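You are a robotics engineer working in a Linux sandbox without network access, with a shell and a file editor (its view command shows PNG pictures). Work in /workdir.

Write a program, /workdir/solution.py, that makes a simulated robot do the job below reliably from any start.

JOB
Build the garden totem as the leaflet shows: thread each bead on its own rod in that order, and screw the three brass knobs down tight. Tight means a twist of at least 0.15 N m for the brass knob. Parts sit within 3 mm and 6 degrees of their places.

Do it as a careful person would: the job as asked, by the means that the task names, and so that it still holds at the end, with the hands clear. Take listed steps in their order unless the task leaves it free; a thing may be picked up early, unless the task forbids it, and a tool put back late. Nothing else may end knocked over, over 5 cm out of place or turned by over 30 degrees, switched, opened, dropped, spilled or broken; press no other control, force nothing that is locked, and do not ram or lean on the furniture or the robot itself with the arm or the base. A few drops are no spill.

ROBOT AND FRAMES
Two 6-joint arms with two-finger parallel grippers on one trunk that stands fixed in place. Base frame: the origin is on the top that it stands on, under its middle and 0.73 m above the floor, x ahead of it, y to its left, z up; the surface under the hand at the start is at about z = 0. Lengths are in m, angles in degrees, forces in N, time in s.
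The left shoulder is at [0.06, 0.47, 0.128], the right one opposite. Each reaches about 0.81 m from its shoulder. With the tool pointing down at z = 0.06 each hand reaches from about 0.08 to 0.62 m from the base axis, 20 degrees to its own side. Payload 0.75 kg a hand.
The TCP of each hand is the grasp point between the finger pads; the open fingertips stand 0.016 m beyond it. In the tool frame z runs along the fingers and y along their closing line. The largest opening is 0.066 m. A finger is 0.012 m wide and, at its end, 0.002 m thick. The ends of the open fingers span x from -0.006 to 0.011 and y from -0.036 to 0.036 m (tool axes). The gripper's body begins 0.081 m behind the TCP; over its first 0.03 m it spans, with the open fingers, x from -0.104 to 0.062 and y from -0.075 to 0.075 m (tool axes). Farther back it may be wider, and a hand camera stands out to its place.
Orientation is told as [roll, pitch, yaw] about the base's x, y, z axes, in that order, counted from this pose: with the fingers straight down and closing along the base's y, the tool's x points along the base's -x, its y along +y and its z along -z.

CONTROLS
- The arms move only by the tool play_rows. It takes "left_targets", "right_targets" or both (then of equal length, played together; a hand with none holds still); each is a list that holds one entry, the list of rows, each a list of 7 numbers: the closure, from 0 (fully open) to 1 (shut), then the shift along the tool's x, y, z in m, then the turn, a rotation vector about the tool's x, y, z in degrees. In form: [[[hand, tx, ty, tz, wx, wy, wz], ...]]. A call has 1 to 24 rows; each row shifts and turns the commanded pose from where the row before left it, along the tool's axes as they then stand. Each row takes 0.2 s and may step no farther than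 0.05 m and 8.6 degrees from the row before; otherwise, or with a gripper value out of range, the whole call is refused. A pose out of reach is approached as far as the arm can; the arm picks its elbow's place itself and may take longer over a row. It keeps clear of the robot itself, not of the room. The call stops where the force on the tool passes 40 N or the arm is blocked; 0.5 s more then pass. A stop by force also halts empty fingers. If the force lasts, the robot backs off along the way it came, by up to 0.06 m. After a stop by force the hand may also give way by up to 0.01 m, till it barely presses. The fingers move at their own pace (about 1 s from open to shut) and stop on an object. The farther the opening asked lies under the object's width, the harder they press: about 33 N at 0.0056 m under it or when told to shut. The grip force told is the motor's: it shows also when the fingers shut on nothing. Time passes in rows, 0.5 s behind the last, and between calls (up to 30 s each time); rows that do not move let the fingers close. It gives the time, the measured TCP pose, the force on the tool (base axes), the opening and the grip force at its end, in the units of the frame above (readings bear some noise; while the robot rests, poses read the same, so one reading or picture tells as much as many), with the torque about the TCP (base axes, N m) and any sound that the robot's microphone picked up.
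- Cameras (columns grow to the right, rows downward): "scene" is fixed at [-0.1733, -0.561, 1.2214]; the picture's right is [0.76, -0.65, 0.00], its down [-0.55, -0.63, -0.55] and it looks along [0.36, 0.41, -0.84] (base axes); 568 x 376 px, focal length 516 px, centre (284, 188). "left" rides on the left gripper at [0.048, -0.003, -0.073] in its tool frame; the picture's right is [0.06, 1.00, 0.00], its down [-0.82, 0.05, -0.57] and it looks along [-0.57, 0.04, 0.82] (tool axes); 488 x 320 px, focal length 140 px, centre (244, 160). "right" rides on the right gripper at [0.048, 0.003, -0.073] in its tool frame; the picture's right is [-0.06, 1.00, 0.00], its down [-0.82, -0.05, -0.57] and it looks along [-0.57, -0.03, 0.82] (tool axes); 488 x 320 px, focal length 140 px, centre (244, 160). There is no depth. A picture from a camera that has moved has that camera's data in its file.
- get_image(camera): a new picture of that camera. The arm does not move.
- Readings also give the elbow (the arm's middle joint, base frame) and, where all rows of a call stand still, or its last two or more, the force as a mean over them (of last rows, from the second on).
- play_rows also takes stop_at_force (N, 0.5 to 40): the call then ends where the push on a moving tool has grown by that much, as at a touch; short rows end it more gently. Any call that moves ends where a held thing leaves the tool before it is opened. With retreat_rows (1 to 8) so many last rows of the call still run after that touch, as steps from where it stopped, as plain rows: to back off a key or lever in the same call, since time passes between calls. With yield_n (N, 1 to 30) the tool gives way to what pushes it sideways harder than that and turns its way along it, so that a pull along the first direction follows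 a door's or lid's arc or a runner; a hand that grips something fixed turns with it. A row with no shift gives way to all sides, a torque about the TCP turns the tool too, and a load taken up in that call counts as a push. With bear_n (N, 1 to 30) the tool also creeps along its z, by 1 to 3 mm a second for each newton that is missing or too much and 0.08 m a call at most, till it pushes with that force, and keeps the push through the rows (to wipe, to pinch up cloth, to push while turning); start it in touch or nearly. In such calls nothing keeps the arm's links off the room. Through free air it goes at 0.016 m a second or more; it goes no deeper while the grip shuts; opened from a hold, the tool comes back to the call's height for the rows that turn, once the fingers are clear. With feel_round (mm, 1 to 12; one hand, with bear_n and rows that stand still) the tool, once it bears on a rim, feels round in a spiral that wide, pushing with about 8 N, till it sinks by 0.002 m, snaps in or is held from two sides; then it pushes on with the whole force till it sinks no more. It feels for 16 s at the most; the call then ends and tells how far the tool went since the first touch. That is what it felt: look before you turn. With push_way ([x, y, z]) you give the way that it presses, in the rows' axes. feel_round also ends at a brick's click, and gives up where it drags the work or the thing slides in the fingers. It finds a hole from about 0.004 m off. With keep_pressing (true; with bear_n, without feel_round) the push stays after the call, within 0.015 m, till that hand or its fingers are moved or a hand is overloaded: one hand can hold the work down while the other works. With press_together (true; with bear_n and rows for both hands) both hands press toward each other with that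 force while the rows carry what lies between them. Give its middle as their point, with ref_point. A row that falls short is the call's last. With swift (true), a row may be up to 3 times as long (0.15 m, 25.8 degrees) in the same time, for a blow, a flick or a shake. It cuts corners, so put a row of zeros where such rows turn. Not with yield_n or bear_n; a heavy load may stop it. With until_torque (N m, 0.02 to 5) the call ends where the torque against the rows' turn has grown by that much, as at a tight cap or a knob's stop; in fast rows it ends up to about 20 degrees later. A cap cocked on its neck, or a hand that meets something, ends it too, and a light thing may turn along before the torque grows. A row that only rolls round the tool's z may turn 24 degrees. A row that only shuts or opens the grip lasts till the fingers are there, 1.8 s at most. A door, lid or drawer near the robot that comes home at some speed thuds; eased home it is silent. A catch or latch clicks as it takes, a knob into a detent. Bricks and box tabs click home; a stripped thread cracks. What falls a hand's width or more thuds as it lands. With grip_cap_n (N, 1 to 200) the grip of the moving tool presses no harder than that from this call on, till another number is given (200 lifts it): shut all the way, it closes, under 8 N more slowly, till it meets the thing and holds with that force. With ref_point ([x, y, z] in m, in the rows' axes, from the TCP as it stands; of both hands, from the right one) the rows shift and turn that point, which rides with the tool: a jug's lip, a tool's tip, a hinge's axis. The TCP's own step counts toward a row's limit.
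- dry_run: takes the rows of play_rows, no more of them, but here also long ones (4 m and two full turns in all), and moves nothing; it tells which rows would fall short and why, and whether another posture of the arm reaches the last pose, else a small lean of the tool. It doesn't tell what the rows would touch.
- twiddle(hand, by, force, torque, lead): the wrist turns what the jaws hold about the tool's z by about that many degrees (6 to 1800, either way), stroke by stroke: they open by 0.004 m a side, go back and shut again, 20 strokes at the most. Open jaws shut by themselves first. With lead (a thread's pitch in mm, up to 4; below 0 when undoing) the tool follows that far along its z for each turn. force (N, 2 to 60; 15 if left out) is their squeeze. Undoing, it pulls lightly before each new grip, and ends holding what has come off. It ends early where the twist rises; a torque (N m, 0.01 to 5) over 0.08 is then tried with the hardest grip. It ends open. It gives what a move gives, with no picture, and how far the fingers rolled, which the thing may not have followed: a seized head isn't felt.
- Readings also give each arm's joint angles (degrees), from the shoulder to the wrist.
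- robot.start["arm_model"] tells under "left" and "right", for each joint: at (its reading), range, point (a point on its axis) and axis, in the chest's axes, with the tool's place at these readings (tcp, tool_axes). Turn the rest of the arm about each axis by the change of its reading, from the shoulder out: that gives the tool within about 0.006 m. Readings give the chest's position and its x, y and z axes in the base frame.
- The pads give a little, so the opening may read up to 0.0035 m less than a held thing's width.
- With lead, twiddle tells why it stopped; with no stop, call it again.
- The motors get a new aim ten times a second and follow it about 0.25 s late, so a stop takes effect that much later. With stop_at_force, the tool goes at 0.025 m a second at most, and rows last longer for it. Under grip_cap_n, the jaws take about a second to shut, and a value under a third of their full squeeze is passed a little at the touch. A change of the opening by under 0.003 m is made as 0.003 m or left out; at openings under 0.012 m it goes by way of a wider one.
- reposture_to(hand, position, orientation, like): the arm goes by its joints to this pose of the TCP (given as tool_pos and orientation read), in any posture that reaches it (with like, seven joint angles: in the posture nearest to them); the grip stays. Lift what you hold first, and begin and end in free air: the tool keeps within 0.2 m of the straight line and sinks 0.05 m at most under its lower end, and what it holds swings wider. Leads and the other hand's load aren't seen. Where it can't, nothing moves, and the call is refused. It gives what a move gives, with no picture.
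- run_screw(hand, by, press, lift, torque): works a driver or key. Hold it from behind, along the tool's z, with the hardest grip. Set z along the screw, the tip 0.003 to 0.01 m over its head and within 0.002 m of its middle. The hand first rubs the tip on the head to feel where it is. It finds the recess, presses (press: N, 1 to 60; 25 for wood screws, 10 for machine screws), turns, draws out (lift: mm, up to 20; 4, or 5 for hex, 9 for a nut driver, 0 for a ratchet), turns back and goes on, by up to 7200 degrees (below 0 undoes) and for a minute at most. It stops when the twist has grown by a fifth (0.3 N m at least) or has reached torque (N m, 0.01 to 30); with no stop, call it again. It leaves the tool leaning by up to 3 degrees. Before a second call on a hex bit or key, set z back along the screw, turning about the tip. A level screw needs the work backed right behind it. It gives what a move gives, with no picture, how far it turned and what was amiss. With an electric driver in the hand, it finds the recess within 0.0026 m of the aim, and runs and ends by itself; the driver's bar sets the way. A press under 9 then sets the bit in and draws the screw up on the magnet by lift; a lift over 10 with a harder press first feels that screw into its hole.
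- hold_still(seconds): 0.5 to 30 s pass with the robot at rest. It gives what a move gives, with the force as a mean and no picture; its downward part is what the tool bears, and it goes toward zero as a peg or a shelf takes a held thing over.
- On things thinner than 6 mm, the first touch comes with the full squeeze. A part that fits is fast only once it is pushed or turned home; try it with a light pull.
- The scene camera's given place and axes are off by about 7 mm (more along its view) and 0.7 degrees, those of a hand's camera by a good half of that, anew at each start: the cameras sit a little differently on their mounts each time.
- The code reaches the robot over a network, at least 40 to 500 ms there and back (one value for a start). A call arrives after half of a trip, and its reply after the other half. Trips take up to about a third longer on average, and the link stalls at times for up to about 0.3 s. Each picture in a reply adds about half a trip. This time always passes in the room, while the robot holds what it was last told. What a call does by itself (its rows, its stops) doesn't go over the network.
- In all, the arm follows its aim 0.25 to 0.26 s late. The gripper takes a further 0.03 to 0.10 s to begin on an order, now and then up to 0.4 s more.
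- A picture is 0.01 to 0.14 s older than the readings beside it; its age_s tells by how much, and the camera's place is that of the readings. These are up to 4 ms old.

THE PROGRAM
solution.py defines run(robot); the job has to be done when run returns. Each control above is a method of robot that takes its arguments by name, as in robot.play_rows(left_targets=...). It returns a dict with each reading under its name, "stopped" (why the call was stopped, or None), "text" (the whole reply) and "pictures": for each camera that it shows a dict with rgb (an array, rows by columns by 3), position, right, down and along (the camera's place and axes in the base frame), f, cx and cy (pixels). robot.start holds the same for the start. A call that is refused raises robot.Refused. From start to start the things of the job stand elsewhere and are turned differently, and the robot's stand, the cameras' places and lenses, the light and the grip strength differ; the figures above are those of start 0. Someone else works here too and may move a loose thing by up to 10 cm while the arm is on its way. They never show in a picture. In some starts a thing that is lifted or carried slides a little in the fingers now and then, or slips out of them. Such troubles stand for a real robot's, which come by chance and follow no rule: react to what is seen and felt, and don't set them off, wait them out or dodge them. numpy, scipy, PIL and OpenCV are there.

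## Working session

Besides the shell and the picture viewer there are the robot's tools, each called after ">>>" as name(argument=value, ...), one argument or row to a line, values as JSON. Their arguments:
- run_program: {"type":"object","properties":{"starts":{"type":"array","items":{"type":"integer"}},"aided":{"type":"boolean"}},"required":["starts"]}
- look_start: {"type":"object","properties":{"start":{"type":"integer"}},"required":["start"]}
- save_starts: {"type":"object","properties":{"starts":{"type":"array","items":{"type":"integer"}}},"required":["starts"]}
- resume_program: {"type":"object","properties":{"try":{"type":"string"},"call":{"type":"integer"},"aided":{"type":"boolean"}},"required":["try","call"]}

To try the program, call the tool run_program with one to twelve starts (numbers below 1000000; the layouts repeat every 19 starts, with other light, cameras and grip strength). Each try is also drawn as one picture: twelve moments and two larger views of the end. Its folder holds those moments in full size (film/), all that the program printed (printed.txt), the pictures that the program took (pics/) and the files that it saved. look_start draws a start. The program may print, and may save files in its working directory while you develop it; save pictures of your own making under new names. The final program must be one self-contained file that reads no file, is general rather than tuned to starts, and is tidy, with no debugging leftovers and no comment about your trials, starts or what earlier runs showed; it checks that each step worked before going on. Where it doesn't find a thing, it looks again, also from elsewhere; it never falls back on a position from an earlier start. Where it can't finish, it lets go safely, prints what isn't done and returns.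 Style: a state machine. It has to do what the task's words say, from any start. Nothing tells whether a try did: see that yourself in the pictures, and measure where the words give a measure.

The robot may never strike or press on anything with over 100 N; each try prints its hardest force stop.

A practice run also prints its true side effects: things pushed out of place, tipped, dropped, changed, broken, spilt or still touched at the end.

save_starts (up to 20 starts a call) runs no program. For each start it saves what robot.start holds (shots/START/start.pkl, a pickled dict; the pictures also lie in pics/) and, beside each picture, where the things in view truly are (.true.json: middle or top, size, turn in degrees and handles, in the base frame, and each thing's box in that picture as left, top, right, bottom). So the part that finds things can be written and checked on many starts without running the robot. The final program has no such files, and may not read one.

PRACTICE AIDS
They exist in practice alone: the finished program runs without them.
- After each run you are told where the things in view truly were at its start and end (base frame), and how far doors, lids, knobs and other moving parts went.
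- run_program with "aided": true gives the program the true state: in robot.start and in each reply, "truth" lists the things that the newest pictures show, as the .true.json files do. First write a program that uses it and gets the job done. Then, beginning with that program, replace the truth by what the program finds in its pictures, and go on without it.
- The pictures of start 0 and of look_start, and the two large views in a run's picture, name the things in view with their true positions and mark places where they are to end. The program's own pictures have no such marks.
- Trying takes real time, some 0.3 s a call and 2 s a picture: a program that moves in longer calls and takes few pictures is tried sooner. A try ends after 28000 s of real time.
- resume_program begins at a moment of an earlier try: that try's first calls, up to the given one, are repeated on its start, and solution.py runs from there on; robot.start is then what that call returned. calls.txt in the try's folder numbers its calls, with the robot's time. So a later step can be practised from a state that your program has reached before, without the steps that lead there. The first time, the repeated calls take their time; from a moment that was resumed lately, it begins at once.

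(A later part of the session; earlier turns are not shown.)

>>> run_program(
  starts=[57,63,66,67,68,69,70,71,72,73,74,75],
)

```text
start 57: the program ran to its end; ended at 2795 s after 1341 calls; force stops 0; side effects: none; picture: runs/051_start57/film.png
truly, at the start (base frame, m): totem base middle [0.285, 0.023, 0.101], turned 35.0 degrees; disc bead middle [0.35, 0.349, 0.021], turned 90.0 degrees; round bead middle [0.237, -0.252, 0.026], turned -128.0 degrees; tapered bead middle [0.237, -0.386, 0.012], turned 77.0 degrees; disc bead middle [0.469, 0.267, 0.021], turned 86.0 degrees; barrel bead middle [0.193, 0.289, 0.018], turned -10.0 degrees; barrel bead middle [0.284, 0.233, 0.025], turned -95.0 degrees; disc bead middle [0.478, -0.151, 0.021], turned 4.0 degrees; round bead middle [0.295, -0.173, 0.026], turned -4.0 degrees; tapered bead middle [0.255, 0.302, 0.024], turned -101.0 degrees; disc bead middle [0.496, -0.241, 0.018], turned -74.0 degrees; round bead middle [0.421, -0.35, 0.026], turned -24.0 degrees; round bead middle [0.35, 0.267, 0.026], turned 90.0 degrees; disc bead middle [0.442, 0.386, 0.021], turned 93.0 degrees; tapered bead middle [0.343, -0.327, 0.024], turned -17.0 degrees; barrel bead middle [0.418, -0.297, 0.025], turned -87.0 degrees
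truly, at the end (base frame, m): totem base middle [0.256, 0.044, 0.1], turned 15.0 degrees; disc bead middle [0.181, 0.024, 0.048], turned 11.0 degrees; round bead middle [0.179, 0.024, 0.07], turned -115.0 degrees; disc bead middle [0.178, 0.023, 0.116], turned -168.0 degrees; barrel bead middle [0.178, 0.024, 0.137], turned 166.0 degrees; disc bead middle [0.256, 0.044, 0.075], turned -36.0 degrees; disc bead middle [0.255, 0.045, 0.143], turned -74.0 degrees; round bead middle [0.255, 0.045, 0.166], turned -41.0 degrees; round bead middle [0.334, 0.065, 0.056], turned 96.0 degrees; disc bead middle [0.334, 0.066, 0.078], turned 67.0 degrees; tapered bead middle [0.333, 0.065, 0.098], turned 9.0 degrees; barrel bead middle [0.418, -0.297, 0.025], turned -87.0 degrees; tapered bead middle [0.475, 0.177, 0.024], turned 97.0 degrees; brass knob middle [0.255, 0.044, 0.19], turned 170.0 degrees; brass knob middle [0.477, 0.143, 0.025], turned -122.0 degrees; brass knob middle [0.178, 0.023, 0.161], turned -55.0 degrees
t519 p55     ! 519.3 [] stopped in row 4 (right hand): it sank and bears again, or is held from two sides; the commanded pose is now t
t554 p58     ! 553.5 ['heard: thud'] stopped in row 12 (left hand): the held thing left the tool; the commanded pose is now the measured one
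t554 p58 aim: stopped in row 12 (left hand): the held thing left the tool; the commanded pose is now the measured one
t624 p71     ! 623.5 [] stopped in row 10 (left hand): the held thing left the tool; the commanded pose is now the measured one
t624 p71 grasp: stopped in row 10 (left hand): the held thing left the tool; the commanded pose is now the measured one
t1793 p279     ! 1793.1 ['heard: thud'] None
t1796 p280 regrip: the knob does not show on its rod
t2002 p299 regrip: the knob does not show on its rod
t2115 p311     ! 2114.7 [] stopped in row 15 (left hand): the held thing left the tool; the commanded pose is now the measured one
t2115 p311 put_down: stopped in row 15 (left hand): the held thing left the tool; the commanded pose is now the measured one
t2795 p382 Not done: rod 3 from the left lacks all from the green barrel on.
t2795 p382 END t2795 c1343 p382 cpu199 {0, 1} [6, 7, 3] grip 33.6

start 63: the program ran to its end; ended at 2180 s after 1063 calls; force stops 0; side effects: none; picture: runs/051_start63/film.png
truly, at the start (base frame, m): totem base middle [0.254, 0.02, 0.101], turned 110.0 degrees; disc bead middle [0.35, 0.349, 0.021], turned 90.0 degrees; round bead middle [0.267, -0.393, 0.014], turned 156.0 degrees; tapered bead middle [0.19, -0.297, 0.013], turned 88.0 degrees; disc bead middle [0.43, 0.318, 0.021], turned 176.0 degrees; barrel bead middle [0.195, 0.181, 0.018], turned -129.0 degrees; barrel bead middle [0.303, 0.265, 0.025], turned -96.0 degrees; disc bead middle [0.44, -0.155, 0.021], turned 90.0 degrees; round bead middle [0.291, -0.202, 0.026], turned -135.0 degrees; tapered bead middle [0.282, 0.327, 0.024], turned -75.0 degrees; disc bead middle [0.498, -0.252, 0.017], turned -127.0 degrees; round bead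 middle [0.398, -0.257, 0.026], turned -65.0 degrees; round bead middle [0.35, 0.267, 0.026], turned 90.0 degrees; disc bead middle [0.35, 0.185, 0.021], turned 90.0 degrees; tapered bead middle [0.346, -0.33, 0.024], turned 42.0 degrees; barrel bead middle [0.44, -0.332, 0.025], turned 39.0 degrees
truly, at the end (base frame, m): totem base middle [0.25, 0.021, 0.101], turned 110.0 degrees; disc bead middle [0.277, -0.053, 0.05], turned 154.0 degrees; round bead middle [0.277, -0.054, 0.073], turned 56.0 degrees; tapered bead middle [0.276, -0.055, 0.098], turned 86.0 degrees; disc bead middle [0.277, -0.055, 0.118], turned 152.0 degrees; barrel bead middle [0.277, -0.055, 0.14], turned -105.0 degrees; disc bead middle [0.25, 0.021, 0.076], turned 63.0 degrees; disc bead middle [0.25, 0.021, 0.144], turned -2.0 degrees; round bead middle [0.25, 0.021, 0.167], turned 1.0 degrees; disc bead middle [0.223, 0.096, 0.078], turned 35.0 degrees; tapered bead middle [0.223, 0.096, 0.098], turned 96.0 degrees; barrel bead middle [0.223, 0.096, 0.123], turned 86.0 degrees; tapered bead middle [0.223, 0.096, 0.147], turned -52.0 degrees; brass knob middle [0.223, 0.096, 0.17], turned 102.0 degrees; brass knob middle [0.277, -0.054, 0.164], turned 165.0 degrees; brass knob middle [0.25, 0.021, 0.191], turned 103.0 degrees
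t2135 p187     ! 2135.3 [] stopped in row 1 (left hand): the held thing left the tool; the commanded pose is now the measured one
t2180 p189 END t2180 c1065 p189 cpu73 {0, 1, 2} [6, 7, 6] grip 20.8

start 66: the program ran to its end; ended at 3371 s after 1625 calls; force stops 0; side effects: totem knob on the floor; picture: runs/051_start66/film.png
truly, at the start (base frame, m): totem base middle [0.31, 0.015, 0.101], turned -90.0 degrees; disc bead middle [0.327, 0.378, 0.021], turned -83.0 degrees; round bead middle [0.26, -0.319, 0.026], turned 90.0 degrees; tapered bead middle [0.29, -0.262, 0.024], turned -101.0 degrees; disc bead middle [0.472, 0.267, 0.021], turned 1.0 degrees; barrel bead middle [0.213, 0.226, 0.025], turned 80.0 degrees; barrel bead middle [0.26, 0.267, 0.025], turned 90.0 degrees; disc bead middle [0.455, -0.138, 0.021], turned -84.0 degrees; round bead middle [0.373, -0.258, 0.026], turned 170.0 degrees; tapered bead middle [0.231, 0.331, 0.024], turned -54.0 degrees; disc bead middle [0.467, -0.286, 0.021], turned 116.0 degrees; round bead middle [0.32, -0.173, 0.026], turned 15.0 degrees; round bead middle [0.343, 0.285, 0.026], turned -152.0 degrees; disc bead middle [0.35, 0.185, 0.021], turned 90.0 degrees; tapered bead middle [0.323, -0.377, 0.017], turned 77.0 degrees; barrel bead middle [0.392, -0.328, 0.025], turned -44.0 degrees
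truly, at the end (base frame, m): totem base middle [0.32, 0.025, 0.101], turned -97.0 degrees; disc bead middle [0.33, 0.104, 0.05], turned -95.0 degrees; round bead middle [0.329, 0.104, 0.073], turned 46.0 degrees; tapered bead middle [0.33, 0.104, 0.098], turned -82.0 degrees; disc bead middle [0.33, 0.104, 0.118], turned -44.0 degrees; barrel bead middle [0.33, 0.104, 0.14], turned 101.0 degrees; disc bead middle [0.321, 0.024, 0.077], turned -83.0 degrees; round bead middle [0.32, 0.025, 0.099], turned 154.0 degrees; tapered bead middle [0.32, 0.024, 0.125], turned -36.0 degrees; disc bead middle [0.32, 0.024, 0.145], turned -180.0 degrees; round bead middle [0.32, 0.024, 0.167], turned 17.0 degrees; round bead middle [0.311, -0.055, 0.056], turned -72.0 degrees; disc bead middle [0.311, -0.055, 0.078], turned 101.0 degrees; tapered bead middle [0.311, -0.055, 0.098], turned 119.0 degrees; barrel bead middle [0.312, -0.055, 0.123], turned -6.0 degrees; tapered bead middle [0.311, -0.055, 0.147], turned 70.0 degrees
t874 p91     ! 874.3 [] stopped in row 4 (right hand): it sank and bears again, or is held from two sides; the commanded pose is now t
t1157 p118     ! 1157.3 ['heard: thud, thud, thud'] None
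t1157 p119 regrip: the knob does not show on its rod
t3370 p525 Not done: rod 2 from the left lacks all from the brass knob on.
t3370 p525 END t3370 c1627 p525 cpu259 {0, 2} [6, 6, 6] grip 33.9

start 67: the program ran to its end; ended at 2443 s after 1142 calls; force stops 0; side effects: none; picture: runs/051_start67/film.png
truly, at the start (base frame, m): totem base middle [0.31, 0.015, 0.101], turned -90.0 degrees; disc bead middle [0.35, 0.349, 0.021], turned 90.0 degrees; round bead middle [0.188, -0.293, 0.014], turned 14.0 degrees; tapered bead middle [0.251, -0.339, 0.024], turned 9.0 degrees; disc bead middle [0.419, 0.264, 0.021], turned -178.0 degrees; barrel bead middle [0.188, 0.17, 0.013], turned -77.0 degrees; barrel bead middle [0.224, 0.29, 0.025], turned 55.0 degrees; disc bead middle [0.41, -0.023, 0.021], turned -71.0 degrees; round bead middle [0.449, -0.32, 0.026], turned 142.0 degrees; tapered bead middle [0.26, 0.349, 0.024], turned 90.0 degrees; disc bead middle [0.345, -0.32, 0.021], turned 59.0 degrees; round bead middle [0.455, -0.222, 0.026], turned 176.0 degrees; round bead middle [0.35, 0.267, 0.026], turned 90.0 degrees; disc bead middle [0.439, 0.351, 0.021], turned -7.0 degrees; tapered bead middle [0.364, -0.21, 0.024], turned -107.0 degrees; barrel bead middle [0.274, -0.17, 0.025], turned -136.0 degrees
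truly, at the end (base frame, m): totem base middle [0.32, 0.018, 0.101], turned -94.0 degrees; disc bead middle [0.325, 0.098, 0.05], turned 86.0 degrees; round bead middle [0.326, 0.098, 0.073], turned -111.0 degrees; tapered bead middle [0.326, 0.099, 0.098], turned -78.0 degrees; disc bead middle [0.326, 0.098, 0.118], turned 161.0 degrees; barrel bead middle [0.326, 0.098, 0.14], turned 22.0 degrees; barrel bead middle [0.32, 0.019, 0.055], turned -23.0 degrees; disc bead middle [0.32, 0.018, 0.076], turned -28.0 degrees; disc bead middle [0.32, 0.019, 0.144], turned 165.0 degrees; round bead middle [0.32, 0.019, 0.167], turned -21.0 degrees; round bead middle [0.315, -0.061, 0.056], turned 170.0 degrees; disc bead middle [0.315, -0.061, 0.078], turned -35.0 degrees; tapered bead middle [0.315, -0.061, 0.098], turned -89.0 degrees; barrel bead middle [0.315, -0.061, 0.123], turned -108.0 degrees; tapered bead middle [0.315, -0.061, 0.147], turned 15.0 degrees; brass knob middle [0.325, 0.098, 0.164], turned -124.0 degrees
t404 p52     ! 403.9 [] stopped in row 11 (right hand): the held thing left the tool; the commanded pose is now the measured one
t404 p52 grasp: stopped in row 11 (right hand): the held thing left the tool; the commanded pose is now the measured one
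t737 p86     ! 737.0 [] stopped in row 7 (right hand): the held thing left the tool; the commanded pose is now the measured one
t737 p86 grasp: stopped in row 7 (right hand): the held thing left the tool; the commanded pose is now the measured one
t1125 p127     ! 1125.0 [] stopped in row 11 (right hand): the held thing left the tool; the commanded pose is now the measured one
t1125 p127 grasp: stopped in row 11 (right hand): the held thing left the tool; the commanded pose is now the measured one
t1594 p170 regrip: the knob does not show on its rod
t1843 p191     ! 1843.1 [] stopped in row 8 (right hand): the held thing left the tool; the commanded pose is now the measured one
t1843 p191 grasp: stopped in row 8 (right hand): the held thing left the tool; the commanded pose is now the measured one
t2236 p221 regrip: the knob does not show on its rod
t2443 p231 END t2443 c1144 p231 cpu124 {0, 1, 2} [6, 7, 6] grip 30.8

start 68: the program ran to its end; ended at 2163 s after 994 calls; force stops 0; side effects: none; picture: runs/051_start68/film.png
truly, at the start (base frame, m): totem base middle [0.217, 0.024, 0.101], turned 42.0 degrees; disc bead middle [0.3, 0.349, 0.021], turned 90.0 degrees; round bead middle [0.199, -0.393, 0.014], turned 164.0 degrees; tapered bead middle [0.134, -0.316, 0.012], turned 102.0 degrees; disc bead middle [0.407, 0.346, 0.021], turned -151.0 degrees; barrel bead middle [0.138, 0.262, 0.013], turned -42.0 degrees; barrel bead middle [0.21, 0.267, 0.025], turned 90.0 degrees; disc bead middle [0.419, -0.17, 0.021], turned -156.0 degrees; round bead middle [0.21, -0.155, 0.026], turned 90.0 degrees; tapered bead middle [0.207, 0.379, 0.024], turned -114.0 degrees; disc bead middle [0.365, -0.324, 0.021], turned 10.0 degrees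; round bead middle [0.272, -0.304, 0.026], turned 73.0 degrees; round bead middle [0.281, 0.275, 0.026], turned 164.0 degrees; disc bead middle [0.259, 0.186, 0.021], turned -136.0 degrees; tapered bead middle [0.313, -0.234, 0.024], turned 148.0 degrees; barrel bead middle [0.477, -0.311, 0.015], turned -86.0 degrees
truly, at the end (base frame, m): totem base middle [0.241, 0.041, 0.101], turned 48.0 degrees; disc bead middle [0.187, -0.019, 0.05], turned -27.0 degrees; round bead middle [0.187, -0.019, 0.073], turned -28.0 degrees; tapered bead middle [0.187, -0.019, 0.098], turned 82.0 degrees; disc bead middle [0.188, -0.019, 0.118], turned -115.0 degrees; barrel bead middle [0.187, -0.018, 0.14], turned -38.0 degrees; disc bead middle [0.24, 0.041, 0.076], turned -174.0 degrees; round bead middle [0.241, 0.041, 0.099], turned 81.0 degrees; tapered bead middle [0.241, 0.04, 0.124], turned 45.0 degrees; disc bead middle [0.241, 0.04, 0.144], turned 21.0 degrees; round bead middle [0.241, 0.041, 0.167], turned 51.0 degrees; disc bead middle [0.294, 0.1, 0.078], turned -95.0 degrees; tapered bead middle [0.295, 0.1, 0.098], turned -170.0 degrees; barrel bead middle [0.294, 0.099, 0.123], turned 43.0 degrees; tapered bead middle [0.294, 0.1, 0.147], turned -121.0 degrees; brass knob middle [0.241, 0.041, 0.191], turned 174.0 degrees
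t470 p56     ! 470.3 [] stopped in row 4 (right hand): it sank and bears again, or is held from two sides; the commanded pose is now t
t773 p81     ! 773.0 [] stopped in row 4 (right hand): it sank and bears again, or is held from two sides; the commanded pose is now t
t870 p87     ! 870.2 [] stopped in row 11 (left hand): the held thing left the tool; the commanded pose is now the measured one
t870 p87 grasp: stopped in row 11 (left hand): the held thing left the tool; the commanded pose is now the measured one
t2163 p187 END t2163 c996 p187 cpu85 {0, 1, 2} [6, 7, 6] grip 26.0

start 69: the program ran to its end; ended at 1982 s after 857 calls; force stops 0; side effects: none; picture: runs/051_start69/film.png
truly, at the start (base frame, m): totem base middle [0.31, 0.065, 0.101], turned -90.0 degrees; disc bead middle [0.306, 0.425, 0.021], turned -30.0 degrees; round bead middle [0.179, -0.263, 0.014], turned 78.0 degrees; tapered bead middle [0.241, -0.338, 0.012], turned 43.0 degrees; disc bead middle [0.438, 0.389, 0.021], turned 13.0 degrees; barrel bead middle [0.18, 0.249, 0.013], turned -55.0 degrees; barrel bead middle [0.263, 0.342, 0.025], turned 169.0 degrees; disc bead middle [0.44, -0.105, 0.021], turned 90.0 degrees; round bead middle [0.299, -0.126, 0.026], turned -75.0 degrees; tapered bead middle [0.219, 0.408, 0.024], turned 70.0 degrees; disc bead middle [0.374, -0.181, 0.021], turned -5.0 degrees; round bead middle [0.458, -0.306, 0.026], turned 68.0 degrees; round bead middle [0.35, 0.303, 0.026], turned 158.0 degrees; disc bead middle [0.35, 0.235, 0.021], turned 90.0 degrees; tapered bead middle [0.339, -0.252, 0.024], turned 17.0 degrees; barrel bead middle [0.458, -0.228, 0.025], turned 24.0 degrees
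truly, at the end (base frame, m): totem base middle [0.307, 0.071, 0.101], turned -91.0 degrees; disc bead middle [0.307, 0.151, 0.05], turned -61.0 degrees; round bead middle [0.307, 0.151, 0.073], turned -42.0 degrees; tapered bead middle [0.307, 0.15, 0.098], turned -163.0 degrees; disc bead middle [0.307, 0.151, 0.118], turned -54.0 degrees; barrel bead middle [0.308, 0.151, 0.14], turned -77.0 degrees; disc bead middle [0.306, 0.07, 0.076], turned 104.0 degrees; round bead middle [0.307, 0.07, 0.099], turned -73.0 degrees; tapered bead middle [0.307, 0.07, 0.124], turned -20.0 degrees; disc bead middle [0.307, 0.071, 0.144], turned 17.0 degrees; round bead middle [0.307, 0.071, 0.167], turned 101.0 degrees; round bead middle [0.305, -0.009, 0.056], turned 84.0 degrees; disc bead middle [0.306, -0.01, 0.078], turned 42.0 degrees; tapered bead middle [0.305, -0.01, 0.098], turned 34.0 degrees; barrel bead middle [0.305, -0.01, 0.123], turned 89.0 degrees; tapered bead middle [0.305, -0.01, 0.147], turned 30.0 degrees
t852 p72     ! 852.5 [] stopped in row 4 (right hand): it sank and bears again, or is held from two sides; the commanded pose is now t
t1032 p86     ! 1031.5 [] stopped in row 4 (left hand): it sank and bears again, or is held from two sides; the commanded pose is now th
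t1627 p125 regrip: the knob does not show on its rod
t1982 p149 END t1982 c859 p149 cpu71 {0, 1, 2} [6, 7, 6] grip 22.7

start 70: the program ran to its end; ended at 1755 s after 883 calls; force stops 0; side effects: none; picture: runs/051_start70/film.png
truly, at the start (base frame, m): totem base middle [0.26, -0.023, 0.1], turned 29.0 degrees; disc bead middle [0.35, 0.349, 0.021], turned 90.0 degrees; round bead middle [0.298, -0.362, 0.026], turned -165.0 degrees; tapered bead middle [0.285, -0.298, 0.024], turned -100.0 degrees; disc bead middle [0.464, 0.325, 0.021], turned 45.0 degrees; barrel bead middle [0.22, 0.112, 0.025], turned 70.0 degrees; barrel bead middle [0.251, 0.274, 0.025], turned -126.0 degrees; disc bead middle [0.458, -0.086, 0.021], turned -48.0 degrees; round bead middle [0.26, -0.155, 0.026], turned 90.0 degrees; tapered bead middle [0.26, 0.349, 0.024], turned 90.0 degrees; disc bead middle [0.486, -0.241, 0.021], turned -107.0 degrees; round bead middle [0.321, -0.225, 0.026], turned -124.0 degrees; round bead middle [0.35, 0.267, 0.026], turned 90.0 degrees; disc bead middle [0.35, 0.185, 0.021], turned 90.0 degrees; tapered bead middle [0.421, -0.328, 0.024], turned -177.0 degrees; barrel bead middle [0.348, -0.284, 0.025], turned 32.0 degrees
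truly, at the end (base frame, m): totem base middle [0.243, -0.009, 0.1], turned 20.0 degrees; disc bead middle [0.168, -0.036, 0.048], turned 5.0 degrees; round bead middle [0.167, -0.036, 0.07], turned -167.0 degrees; tapered bead middle [0.168, -0.036, 0.096], turned -78.0 degrees; disc bead middle [0.167, -0.035, 0.116], turned -52.0 degrees; barrel bead middle [0.166, -0.035, 0.137], turned 0.0 degrees; barrel bead middle [0.243, -0.009, 0.054], turned -148.0 degrees; disc bead middle [0.243, -0.009, 0.075], turned -50.0 degrees; round bead middle [0.243, -0.008, 0.097], turned 67.0 degrees; tapered bead middle [0.242, -0.008, 0.123], turned 165.0 degrees; disc bead middle [0.242, -0.009, 0.143], turned -75.0 degrees; round bead middle [0.241, -0.008, 0.165], turned -61.0 degrees; round bead middle [0.319, 0.018, 0.056], turned 38.0 degrees; disc bead middle [0.318, 0.018, 0.078], turned 0.0 degrees; tapered bead middle [0.319, 0.018, 0.098], turned -154.0 degrees; barrel bead middle [0.318, 0.018, 0.123], turned 20.0 degrees
t386 p45     ! 386.1 [] stopped in row 11 (right hand): the held thing left the tool; the commanded pose is now the measured one
t386 p45 grasp: stopped in row 11 (right hand): the held thing left the tool; the commanded pose is now the measured one
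t1137 p116 regrip: the knob does not show on its rod
t1196 p119 shift_base: the base cannot be pulled within reach
t1199 p119 shift_base: the base cannot be pulled within reach
t1201 p119 shift_base: the base cannot be pulled within reach
t1204 p119 shift_base: the base cannot be pulled within reach
t1755 p153 END t1755 c885 p153 cpu64 {0, 1, 2} [6, 7, 6] grip 28.6

start 71: the program ran to its end; ended at 2309 s after 949 calls; force stops 0; side effects: none; picture: runs/051_start71/film.png
truly, at the start (base frame, m): totem base middle [0.31, 0.065, 0.101], turned -90.0 degrees; disc bead middle [0.349, 0.415, 0.021], turned -148.0 degrees; round bead middle [0.169, -0.208, 0.014], turned 30.0 degrees; tapered bead middle [0.191, -0.294, 0.014], turned -124.0 degrees; disc bead middle [0.44, 0.317, 0.021], turned 90.0 degrees; barrel bead middle [0.211, 0.318, 0.025], turned -71.0 degrees; barrel bead middle [0.26, 0.317, 0.025], turned 90.0 degrees; disc bead middle [0.432, -0.097, 0.021], turned 113.0 degrees; round bead middle [0.45, -0.312, 0.026], turned 144.0 degrees; tapered bead middle [0.255, 0.416, 0.024], turned 178.0 degrees; disc bead middle [0.44, -0.187, 0.021], turned 90.0 degrees; round bead middle [0.274, -0.094, 0.026], turned 66.0 degrees; round bead middle [0.35, 0.317, 0.026], turned 90.0 degrees; disc bead middle [0.35, 0.235, 0.021], turned 90.0 degrees; tapered bead middle [0.313, -0.181, 0.024], turned 50.0 degrees; barrel bead middle [0.393, -0.284, 0.025], turned -175.0 degrees
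truly, at the end (base frame, m): totem base middle [0.334, 0.066, 0.101], turned -107.0 degrees; disc bead middle [0.357, 0.143, 0.05], turned 166.0 degrees; disc bead middle [0.358, 0.142, 0.118], turned 50.0 degrees; barrel bead middle [0.358, 0.142, 0.14], turned -86.0 degrees; disc bead middle [0.335, 0.066, 0.076], turned 101.0 degrees; disc bead middle [0.335, 0.066, 0.144], turned 90.0 degrees; round bead middle [0.335, 0.066, 0.167], turned 1.0 degrees; round bead middle [0.312, -0.01, 0.056], turned -23.0 degrees; disc bead middle [0.312, -0.011, 0.078], turned 21.0 degrees; tapered bead middle [0.312, -0.011, 0.098], turned 91.0 degrees; barrel bead middle [0.311, -0.011, 0.123], turned -159.0 degrees; tapered bead middle [0.312, -0.011, 0.147], turned -30.0 degrees; brass knob middle [0.311, -0.011, 0.17], turned 95.0 degrees; brass knob middle [0.334, 0.066, 0.191], turned 128.0 degrees; brass knob middle [0.357, 0.143, 0.164], turned -38.0 degrees; blue t-shirt middle [0.328, -0.526, 0.032], its own corners (two of the hem, then the upper outer ends) [[0.249, -0.53, 0.001], [0.321, -0.522, 0.001], [0.377, -0.624, 0.001], [0.273, -0.449, 0.001]], the middle of its top edge [0.412, -0.548, 0.005], 20% lying open
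t1026 p87     ! 1025.7 [] stopped in row 10 (left hand): the held thing left the tool; the commanded pose is now the measured one
t1026 p87 grasp: stopped in row 10 (left hand): the held thing left the tool; the commanded pose is now the measured one
t1314 p116 regrip: the knob does not show on its rod
t1558 p132     ! 1558.4 ['heard: thud'] stopped in row 24 (right hand): the held thing left the tool; the commanded pose is now the measured one
t1558 p132 aim: stopped in row 24 (right hand): the held thing left the tool; the commanded pose is now the measured one
t2309 p180 END t2309 c951 p180 cpu72 {0, 1, 2} [6, 7, 6] grip 33.8

start 72: the program ran to its end; ended at 1994 s after 846 calls; force stops 0; side effects: none; picture: runs/051_start72/film.png
truly, at the start (base frame, m): totem base middle [0.256, -0.04, 0.1], turned 146.0 degrees; disc bead middle [0.35, 0.349, 0.021], turned 90.0 degrees; round bead middle [0.25, -0.416, 0.014], turned -116.0 degrees; tapered bead middle [0.237, -0.244, 0.024], turned -49.0 degrees; disc bead middle [0.476, 0.361, 0.021], turned 34.0 degrees; barrel bead middle [0.168, 0.17, 0.013], turned 4.0 degrees; barrel bead middle [0.26, 0.267, 0.025], turned 90.0 degrees; disc bead middle [0.496, -0.143, 0.018], turned -179.0 degrees; round bead middle [0.334, -0.36, 0.026], turned 27.0 degrees; tapered bead middle [0.247, 0.375, 0.024], turned 157.0 degrees; disc bead middle [0.498, -0.318, 0.017], turned 51.0 degrees; round bead middle [0.344, -0.294, 0.026], turned 173.0 degrees; round bead middle [0.314, 0.276, 0.026], turned -21.0 degrees; disc bead middle [0.389, 0.267, 0.021], turned 138.0 degrees; tapered bead middle [0.342, -0.176, 0.024], turned 178.0 degrees; barrel bead middle [0.42, -0.355, 0.025],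 turned -39.0 degrees
truly, at the end (base frame, m): totem base middle [0.248, -0.054, 0.1], turned 151.0 degrees; disc bead middle [0.319, -0.093, 0.051], turned 88.0 degrees; round bead middle [0.318, -0.093, 0.073], turned -153.0 degrees; tapered bead middle [0.317, -0.093, 0.099], turned 0.0 degrees; disc bead middle [0.317, -0.093, 0.118], turned -23.0 degrees; barrel bead middle [0.316, -0.093, 0.14], turned 118.0 degrees; barrel bead middle [0.248, -0.054, 0.054], turned 178.0 degrees; disc bead middle [0.248, -0.054, 0.075], turned -125.0 degrees; round bead middle [0.247, -0.053, 0.098], turned 20.0 degrees; tapered bead middle [0.247, -0.053, 0.123], turned 4.0 degrees; disc bead middle [0.246, -0.053, 0.143], turned 109.0 degrees; round bead middle [0.246, -0.053, 0.165], turned -164.0 degrees; disc bead middle [0.178, -0.014, 0.076], turned 92.0 degrees; tapered bead middle [0.177, -0.015, 0.096], turned -154.0 degrees; barrel bead middle [0.177, -0.015, 0.12], turned 22.0 degrees; tapered bead middle [0.177, -0.015, 0.145], turned 67.0 degrees
t195 p25     ! 194.6 [] stopped in row 10 (left hand): the held thing left the tool; the commanded pose is now the measured one
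t195 p25 grasp: stopped in row 10 (left hand): the held thing left the tool; the commanded pose is now the measured one
t492 p56     ! 491.8 [] stopped in row 10 (left hand): the held thing left the tool; the commanded pose is now the measured one
t492 p56 grasp: stopped in row 10 (left hand): the held thing left the tool; the commanded pose is now the measured one
t493 p57 inspect: the part is not in the hand as it should be
t696 p79     ! 696.5 [] stopped in row 4 (right hand): it sank and bears again, or is held from two sides; the commanded pose is now t
t978 p99     ! 978.0 [] stopped in row 4 (left hand): it sank and bears again, or is held from two sides; the commanded pose is now th
t1994 p169 END t1994 c848 p169 cpu76 {0, 1, 2} [6, 7, 6] grip 33.7

start 73: the program ran to its end; ended at 2188 s after 1097 calls; force stops 1, the hardest at 58 N; side effects: none; picture: runs/051_start73/film.png
truly, at the start (base frame, m): totem base middle [0.31, 0.015, 0.101], turned -90.0 degrees; disc bead middle [0.316, 0.366, 0.021], turned 66.0 degrees; round bead middle [0.25, -0.351, 0.026], turned -105.0 degrees; tapered bead middle [0.295, -0.263, 0.024], turned 178.0 degrees; disc bead middle [0.478, 0.262, 0.021], turned -25.0 degrees; barrel bead middle [0.211, 0.279, 0.025], turned 17.0 degrees; barrel bead middle [0.26, 0.267, 0.025], turned 90.0 degrees; disc bead middle [0.466, -0.076, 0.021], turned 136.0 degrees; round bead middle [0.286, -0.178, 0.026], turned 170.0 degrees; tapered bead middle [0.216, 0.349, 0.024], turned 119.0 degrees; disc bead middle [0.48, -0.326, 0.021], turned 166.0 degrees; round bead middle [0.351, -0.268, 0.026], turned -166.0 degrees; round bead middle [0.315, 0.295, 0.026], turned -168.0 degrees; disc bead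 middle [0.427, 0.352, 0.021], turned 27.0 degrees; tapered bead middle [0.35, -0.155, 0.024], turned 90.0 degrees; barrel bead middle [0.396, -0.35, 0.025], turned 21.0 degrees
truly, at the end (base frame, m): totem base middle [0.329, 0.008, 0.101], turned -109.0 degrees; disc bead middle [0.355, 0.083, 0.05], turned 25.0 degrees; disc bead middle [0.355, 0.083, 0.118], turned 121.0 degrees; barrel bead middle [0.355, 0.084, 0.14], turned 79.0 degrees; disc bead middle [0.329, 0.008, 0.076], turned 113.0 degrees; round bead middle [0.329, 0.008, 0.099], turned 147.0 degrees; tapered bead middle [0.329, 0.008, 0.124], turned -15.0 degrees; disc bead middle [0.329, 0.008, 0.144], turned -140.0 degrees; round bead middle [0.329, 0.008, 0.167], turned -94.0 degrees; round bead middle [0.302, -0.068, 0.056], turned 30.0 degrees; disc bead middle [0.302, -0.068, 0.078], turned -33.0 degrees; tapered bead middle [0.302, -0.068, 0.098], turned 55.0 degrees; barrel bead middle [0.302, -0.068, 0.123], turned 36.0 degrees; tapered bead middle [0.302, -0.068, 0.147], turned 69.0 degrees; brass knob middle [0.303, -0.068, 0.17], turned 63.0 degrees; brass knob middle [0.355, 0.084, 0.164], turned -171.0 degrees
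t110 p21     ! 110.0 [] stopped in row 13 (left hand): the force on the tool passed its limit at 58 N (the readings are from after the
t110 p21 grasp: stopped in row 13 (left hand): the force on the tool passed its limit at 58 N (the readings are from after the stop); the commanded pose is now the measured one
t851 p84     ! 850.9 [] stopped in row 4 (left hand): it sank and bears again, or is held from two sides; the commanded pose is now th
t1313 p114 probe: the knob does not go on the rod
t2077 p175     ! 2076.6 [] stopped in row 3 (left hand): the held thing left the tool; the commanded pose is now the measured one
t2077 p175 regrip: stopped in row 3 (left hand): the held thing left the tool; the commanded pose is now the measured one
t2080 p175 shift_base: the base cannot be pulled within reach
t2083 p175 shift_base: the base cannot be pulled within reach
t2085 p175 shift_base: the base cannot be pulled within reach
t2088 p175 shift_base: the base cannot be pulled within reach
t2188 p181 END t2188 c1099 p181 cpu79 {0, 1, 2} [6, 7, 6] grip 33.6

start 74: the program ran to its end; ended at 1986 s after 964 calls; force stops 0; side effects: none; picture: runs/051_start74/film.png
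truly, at the start (base frame, m): totem base middle [0.282, 0.09, 0.1], turned -167.0 degrees; disc bead middle [0.35, 0.399, 0.021], turned 90.0 degrees; round bead middle [0.184, -0.321, 0.014], turned -106.0 degrees; tapered bead middle [0.188, -0.254, 0.012], turned -150.0 degrees; disc bead middle [0.428, 0.376, 0.021], turned 56.0 degrees; barrel bead middle [0.245, 0.284, 0.025], turned -19.0 degrees; disc bead middle [0.44, -0.105, 0.021], turned 90.0 degrees; round bead middle [0.26, -0.105, 0.026], turned 90.0 degrees; tapered bead middle [0.271, 0.426, 0.024], turned -4.0 degrees; disc bead middle [0.425, -0.222, 0.021], turned -6.0 degrees; round bead middle [0.344, -0.239, 0.026], turned -43.0 degrees; round bead middle [0.34, 0.333, 0.026], turned 131.0 degrees; disc bead middle [0.302, 0.217, 0.021], turned -13.0 degrees; tapered bead middle [0.34, -0.122, 0.024], turned -10.0 degrees; barrel bead middle [0.384, -0.309, 0.025], turned -57.0 degrees; tapered bead middle [0.479, 0.271, 0.024], turned 64.0 degrees
truly, at the end (base frame, m): totem base middle [0.281, 0.102, 0.1], turned -164.0 degrees; disc bead middle [0.358, 0.123, 0.05], turned 138.0 degrees; disc bead middle [0.357, 0.123, 0.118], turned 59.0 degrees; barrel bead middle [0.357, 0.123, 0.14], turned -52.0 degrees; disc bead middle [0.28, 0.102, 0.075], turned 90.0 degrees; disc bead middle [0.279, 0.102, 0.143], turned 25.0 degrees; round bead middle [0.279, 0.102, 0.166], turned -2.0 degrees; disc bead middle [0.204, 0.08, 0.076], turned -17.0 degrees; tapered bead middle [0.204, 0.08, 0.096], turned -75.0 degrees; barrel bead middle [0.203, 0.08, 0.121], turned 38.0 degrees; tapered bead middle [0.203, 0.08, 0.145], turned 54.0 degrees; brass knob middle [0.203, 0.08, 0.167], turned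 -29.0 degrees; brass knob middle [0.279, 0.102, 0.19], turned -18.0 degrees; brass knob middle [0.357, 0.123, 0.164], turned -91.0 degrees; blue t-shirt middle [0.328, -0.526, 0.032], its own corners (two of the hem, then the upper outer ends) [[0.249, -0.53, 0.001], [0.321, -0.522, 0.001], [0.377, -0.624, 0.001], [0.273, -0.449, 0.001]], the middle of its top edge [0.412, -0.548, 0.005], 20% lying open
t1248 p119 regrip: the knob does not show on its rod
t1986 p183 END t1986 c966 p183 cpu76 {0, 1, 2} [6, 7, 6] grip 28.9

start 75: the program ran to its end; ended at 2397 s after 926 calls; force stops 0; side effects: none; picture: runs/051_start75/film.png
truly, at the start (base frame, m): totem base middle [0.27, 0.015, 0.101], turned 105.0 degrees; disc bead middle [0.35, 0.349, 0.021], turned 90.0 degrees; round bead middle [0.238, -0.302, 0.026], turned 174.0 degrees; tapered bead middle [0.18, -0.363, 0.012], turned -27.0 degrees; disc bead middle [0.497, 0.314, 0.018], turned 48.0 degrees; barrel bead middle [0.187, 0.292, 0.013], turned 179.0 degrees; barrel bead middle [0.26, 0.267, 0.025], turned 90.0 degrees; disc bead middle [0.477, -0.16, 0.021], turned -177.0 degrees; round bead middle [0.269, -0.205, 0.026], turned -110.0 degrees; tapered bead middle [0.26, 0.349, 0.024], turned 90.0 degrees; disc bead middle [0.337, -0.36, 0.021], turned -7.0 degrees; round bead middle [0.373, -0.221, 0.026], turned -64.0 degrees; round bead middle [0.35, 0.267, 0.026], turned 90.0 degrees; disc bead middle [0.35, 0.185, 0.021], turned 90.0 degrees; tapered bead middle [0.35, -0.155, 0.024], turned 90.0 degrees; barrel bead middle [0.435, -0.346, 0.025], turned 159.0 degrees
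truly, at the end (base frame, m): totem base middle [0.283, 0.013, 0.101], turned 85.0 degrees; disc bead middle [0.277, -0.067, 0.05], turned 46.0 degrees; round bead middle [0.276, -0.066, 0.073], turned 158.0 degrees; tapered bead middle [0.276, -0.066, 0.098], turned -79.0 degrees; disc bead middle [0.276, -0.067, 0.118], turned -6.0 degrees; barrel bead middle [0.276, -0.067, 0.14], turned -166.0 degrees; disc bead middle [0.284, 0.013, 0.076], turned -122.0 degrees; round bead middle [0.284, 0.013, 0.099], turned -39.0 degrees; tapered bead middle [0.284, 0.012, 0.124], turned 4.0 degrees; disc bead middle [0.283, 0.013, 0.144], turned 73.0 degrees; round bead middle [0.283, 0.012, 0.167], turned 54.0 degrees; disc bead middle [0.291, 0.092, 0.078], turned 53.0 degrees; tapered bead middle [0.291, 0.093, 0.098], turned 67.0 degrees; barrel bead middle [0.29, 0.092, 0.123], turned 175.0 degrees; tapered bead middle [0.29, 0.093, 0.147], turned -143.0 degrees; brass knob middle [0.276, -0.067, 0.164], turned -33.0 degrees
t1018 p80     ! 1018.5 [] stopped in row 4 (right hand): it sank and bears again, or is held from two sides; the commanded pose is now t
t1109 p86     ! 1109.0 [] stopped in row 8 (right hand): the held thing left the tool; the commanded pose is now the measured one
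t1109 p86 grasp: stopped in row 8 (right hand): the held thing left the tool; the commanded pose is now the measured one
t1222 p101     ! 1221.9 [] stopped in row 4 (right hand): it sank and bears again, or is held from two sides; the commanded pose is now t
t2396 p171 END t2396 c928 p171 cpu78 {0, 1, 2} [6, 7, 6] grip 33.8
```

```bash
cd /workdir && awk '/^thread t1[01][0-9][0-9]/{p=1} p{print} /regrip: the knob/{if(p) exit}' runs/051_start66/trace.txt | tail -40 | cut -c1-170; echo ------; grep -n "t179[0-9]\|t178[0-9]" runs/051_start57/trace.txt | head -3; awk '/^aim t17[0-9][0-9]/{p=1} p{print} /regrip: the knob/{if(p) exit}' runs/051_start57/trace.txt | tail -32 | cut -c1-170
```

```text
     move [ 1. -1.1 -1.1]
     move [ 0.4 -0.3 -2.2]
examine t1084 c488 p111 cpu64 rod 0 brass knob #2
     recognise True 0.82 [380.2 359.2 23.6] tilt 0
approach t1092 c493 p113 cpu64 rod 0 brass knob #2
     best_plan left cost 0.6 lean 0 slant 0 rod False at [380.2 359.2 23.6] gap 43
     follow_part True 0.93 [ 0.7 -0.3 -0.3] at [380.9 359.  23.3]
grasp t1098 c496 p114 cpu65 rod 0 brass knob #2
     move [ 0.7 -0.4 -0.3]
     centre [-0.5 0.4 -1.6]
     move [-0.9 -0.7 -3. ]
inspect t1109 c501 p114 cpu65 rod 0 brass knob #2
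     fit_load 0.71 [0.2 0. 6.4] tilt 0 (was [ 0. -0.  6.9] 0) gap 24.5
     best_plan left cost 0.4 lean 0 slant 0 rod True at [308.4 93.2 173.2] gap 34
aim t1109 c502 p115 cpu66 rod 0 brass knob #2
     fit_load 0.71 [ 0.2 -0.  6. ] tilt 0 (was [0.2 0. 6.4] 0) gap 24.5
     follow_base True 0.51 [ 1.2 -1.5 1. ] [ 0.1 -0.3 -0.1]
     follow_rod True 0.44 [ 0.7 0.2 -0. ] tip [310.5 92.9 163.5]
     best_plan left cost 0.4 lean 0 slant 0 rod True at [310.5 92.9 174.5] gap 34
thread t1114 c504 p116 cpu66 rod 0 brass knob #2
     move [-0.8 0. -2.5]
     centre [-0.1 0.6 3.6]
     move [-1.1 0.6 4.7]
catch_thread t1123 c509 p116 cpu66 rod 0 brass knob #2
     move [-1.7 1.8 -8.9]
     fit_load 0.55 [-0.5 -0.1 11.6] tilt -163 (was [ 0.2 -0.  6. ] 0) gap 23.9
     gap_below 19.6
probe t1134 c513 p117 cpu66 rod 0 brass knob #2
     move [-0.7 -0.2 -1.7]
     centre [-0.4 -0.1 4.5]
     move [-1.1 -4.3 5.4]
catch_thread t1143 c518 p117 cpu66 rod 0 brass knob #2
     move [-1.4 1.7 -3.2]
     fit_load 0.62 [0.6 0.3 7.5] tilt 0 (was [ 0.2 -0.  6. ] 0) gap 23.9
     gap_below -3.5
     move [-6.3 -2.1 2.6]
regrip t1154 c523 p118 cpu66 rod 0 brass knob #2
    ! 1157.3 ['heard: thud, thud, thud'] None
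     topmost 0.16 None
regrip: the knob does not show on its rod
------
522:catch_thread t1782 c846 p278 cpu139 rod 0 brass knob #1
528:regrip t1793 c851 p279 cpu139 rod 0 brass knob #1
531:recover t1796 c853 p280 cpu139 rod 0 brass knob #1
     follow_rod True 0.30 [-0.7 0.2 0. ] tip [215.1 -22.8 162. ]
     best_plan right cost 0.2 lean 0 slant 0 rod True at [215.1 -22.9 173. ] gap 34
thread t1722 c814 p277 cpu138 rod 0 brass knob #1
     move [-1.1 -1.5 0.4]
     centre [-0.8 0.9 3.5]
     move [ 2.3 -1.2 6.6]
catch_thread t1735 c822 p277 cpu138 rod 0 brass knob #1
     move [-0.2 -0.6 -3. ]
     fit_load 0.63 [-0.5 0.  8.4] tilt 0 (was [-2.3 -0.1 10.8] 0) gap 24.0
     gap_below 18.9
probe t1746 c826 p278 cpu139 rod 0 brass knob #1
     move [-1.1 0.  0.4]
     centre [-0.7 1.7 6.1]
     move [ 0.9 -0.2 11.6]
     move [-0.8 -0.1 -0.5]
     centre [-0.9 0.9 5.4]
     move [-0.3 0.6 10.2]
     move [-1. -0.3 0.3]
     centre [0.5 0.5 5.9]
     move [ 0.4 -0.1 10.2]
     move [-0.4 -0.4 -1.5]
     centre [-0.4 -0.4 4.5]
     move [1. 2.2 2.4]
catch_thread t1782 c846 p278 cpu139 rod 0 brass knob #1
     move [-3.5 1. -2.7]
     fit_load 0.67 [ 6.5 -0.1 6.5] tilt 44 (was [-2.3 -0.1 10.8] 0) gap 24.0
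     gap_below 8.2
     move [-3.3 2.2 5.2]
    ! 1793.1 ['heard: thud'] None
regrip t1793 c851 p279 cpu139 rod 0 brass knob #1
     topmost 0.00 None
regrip: the knob does not show on its rod
```

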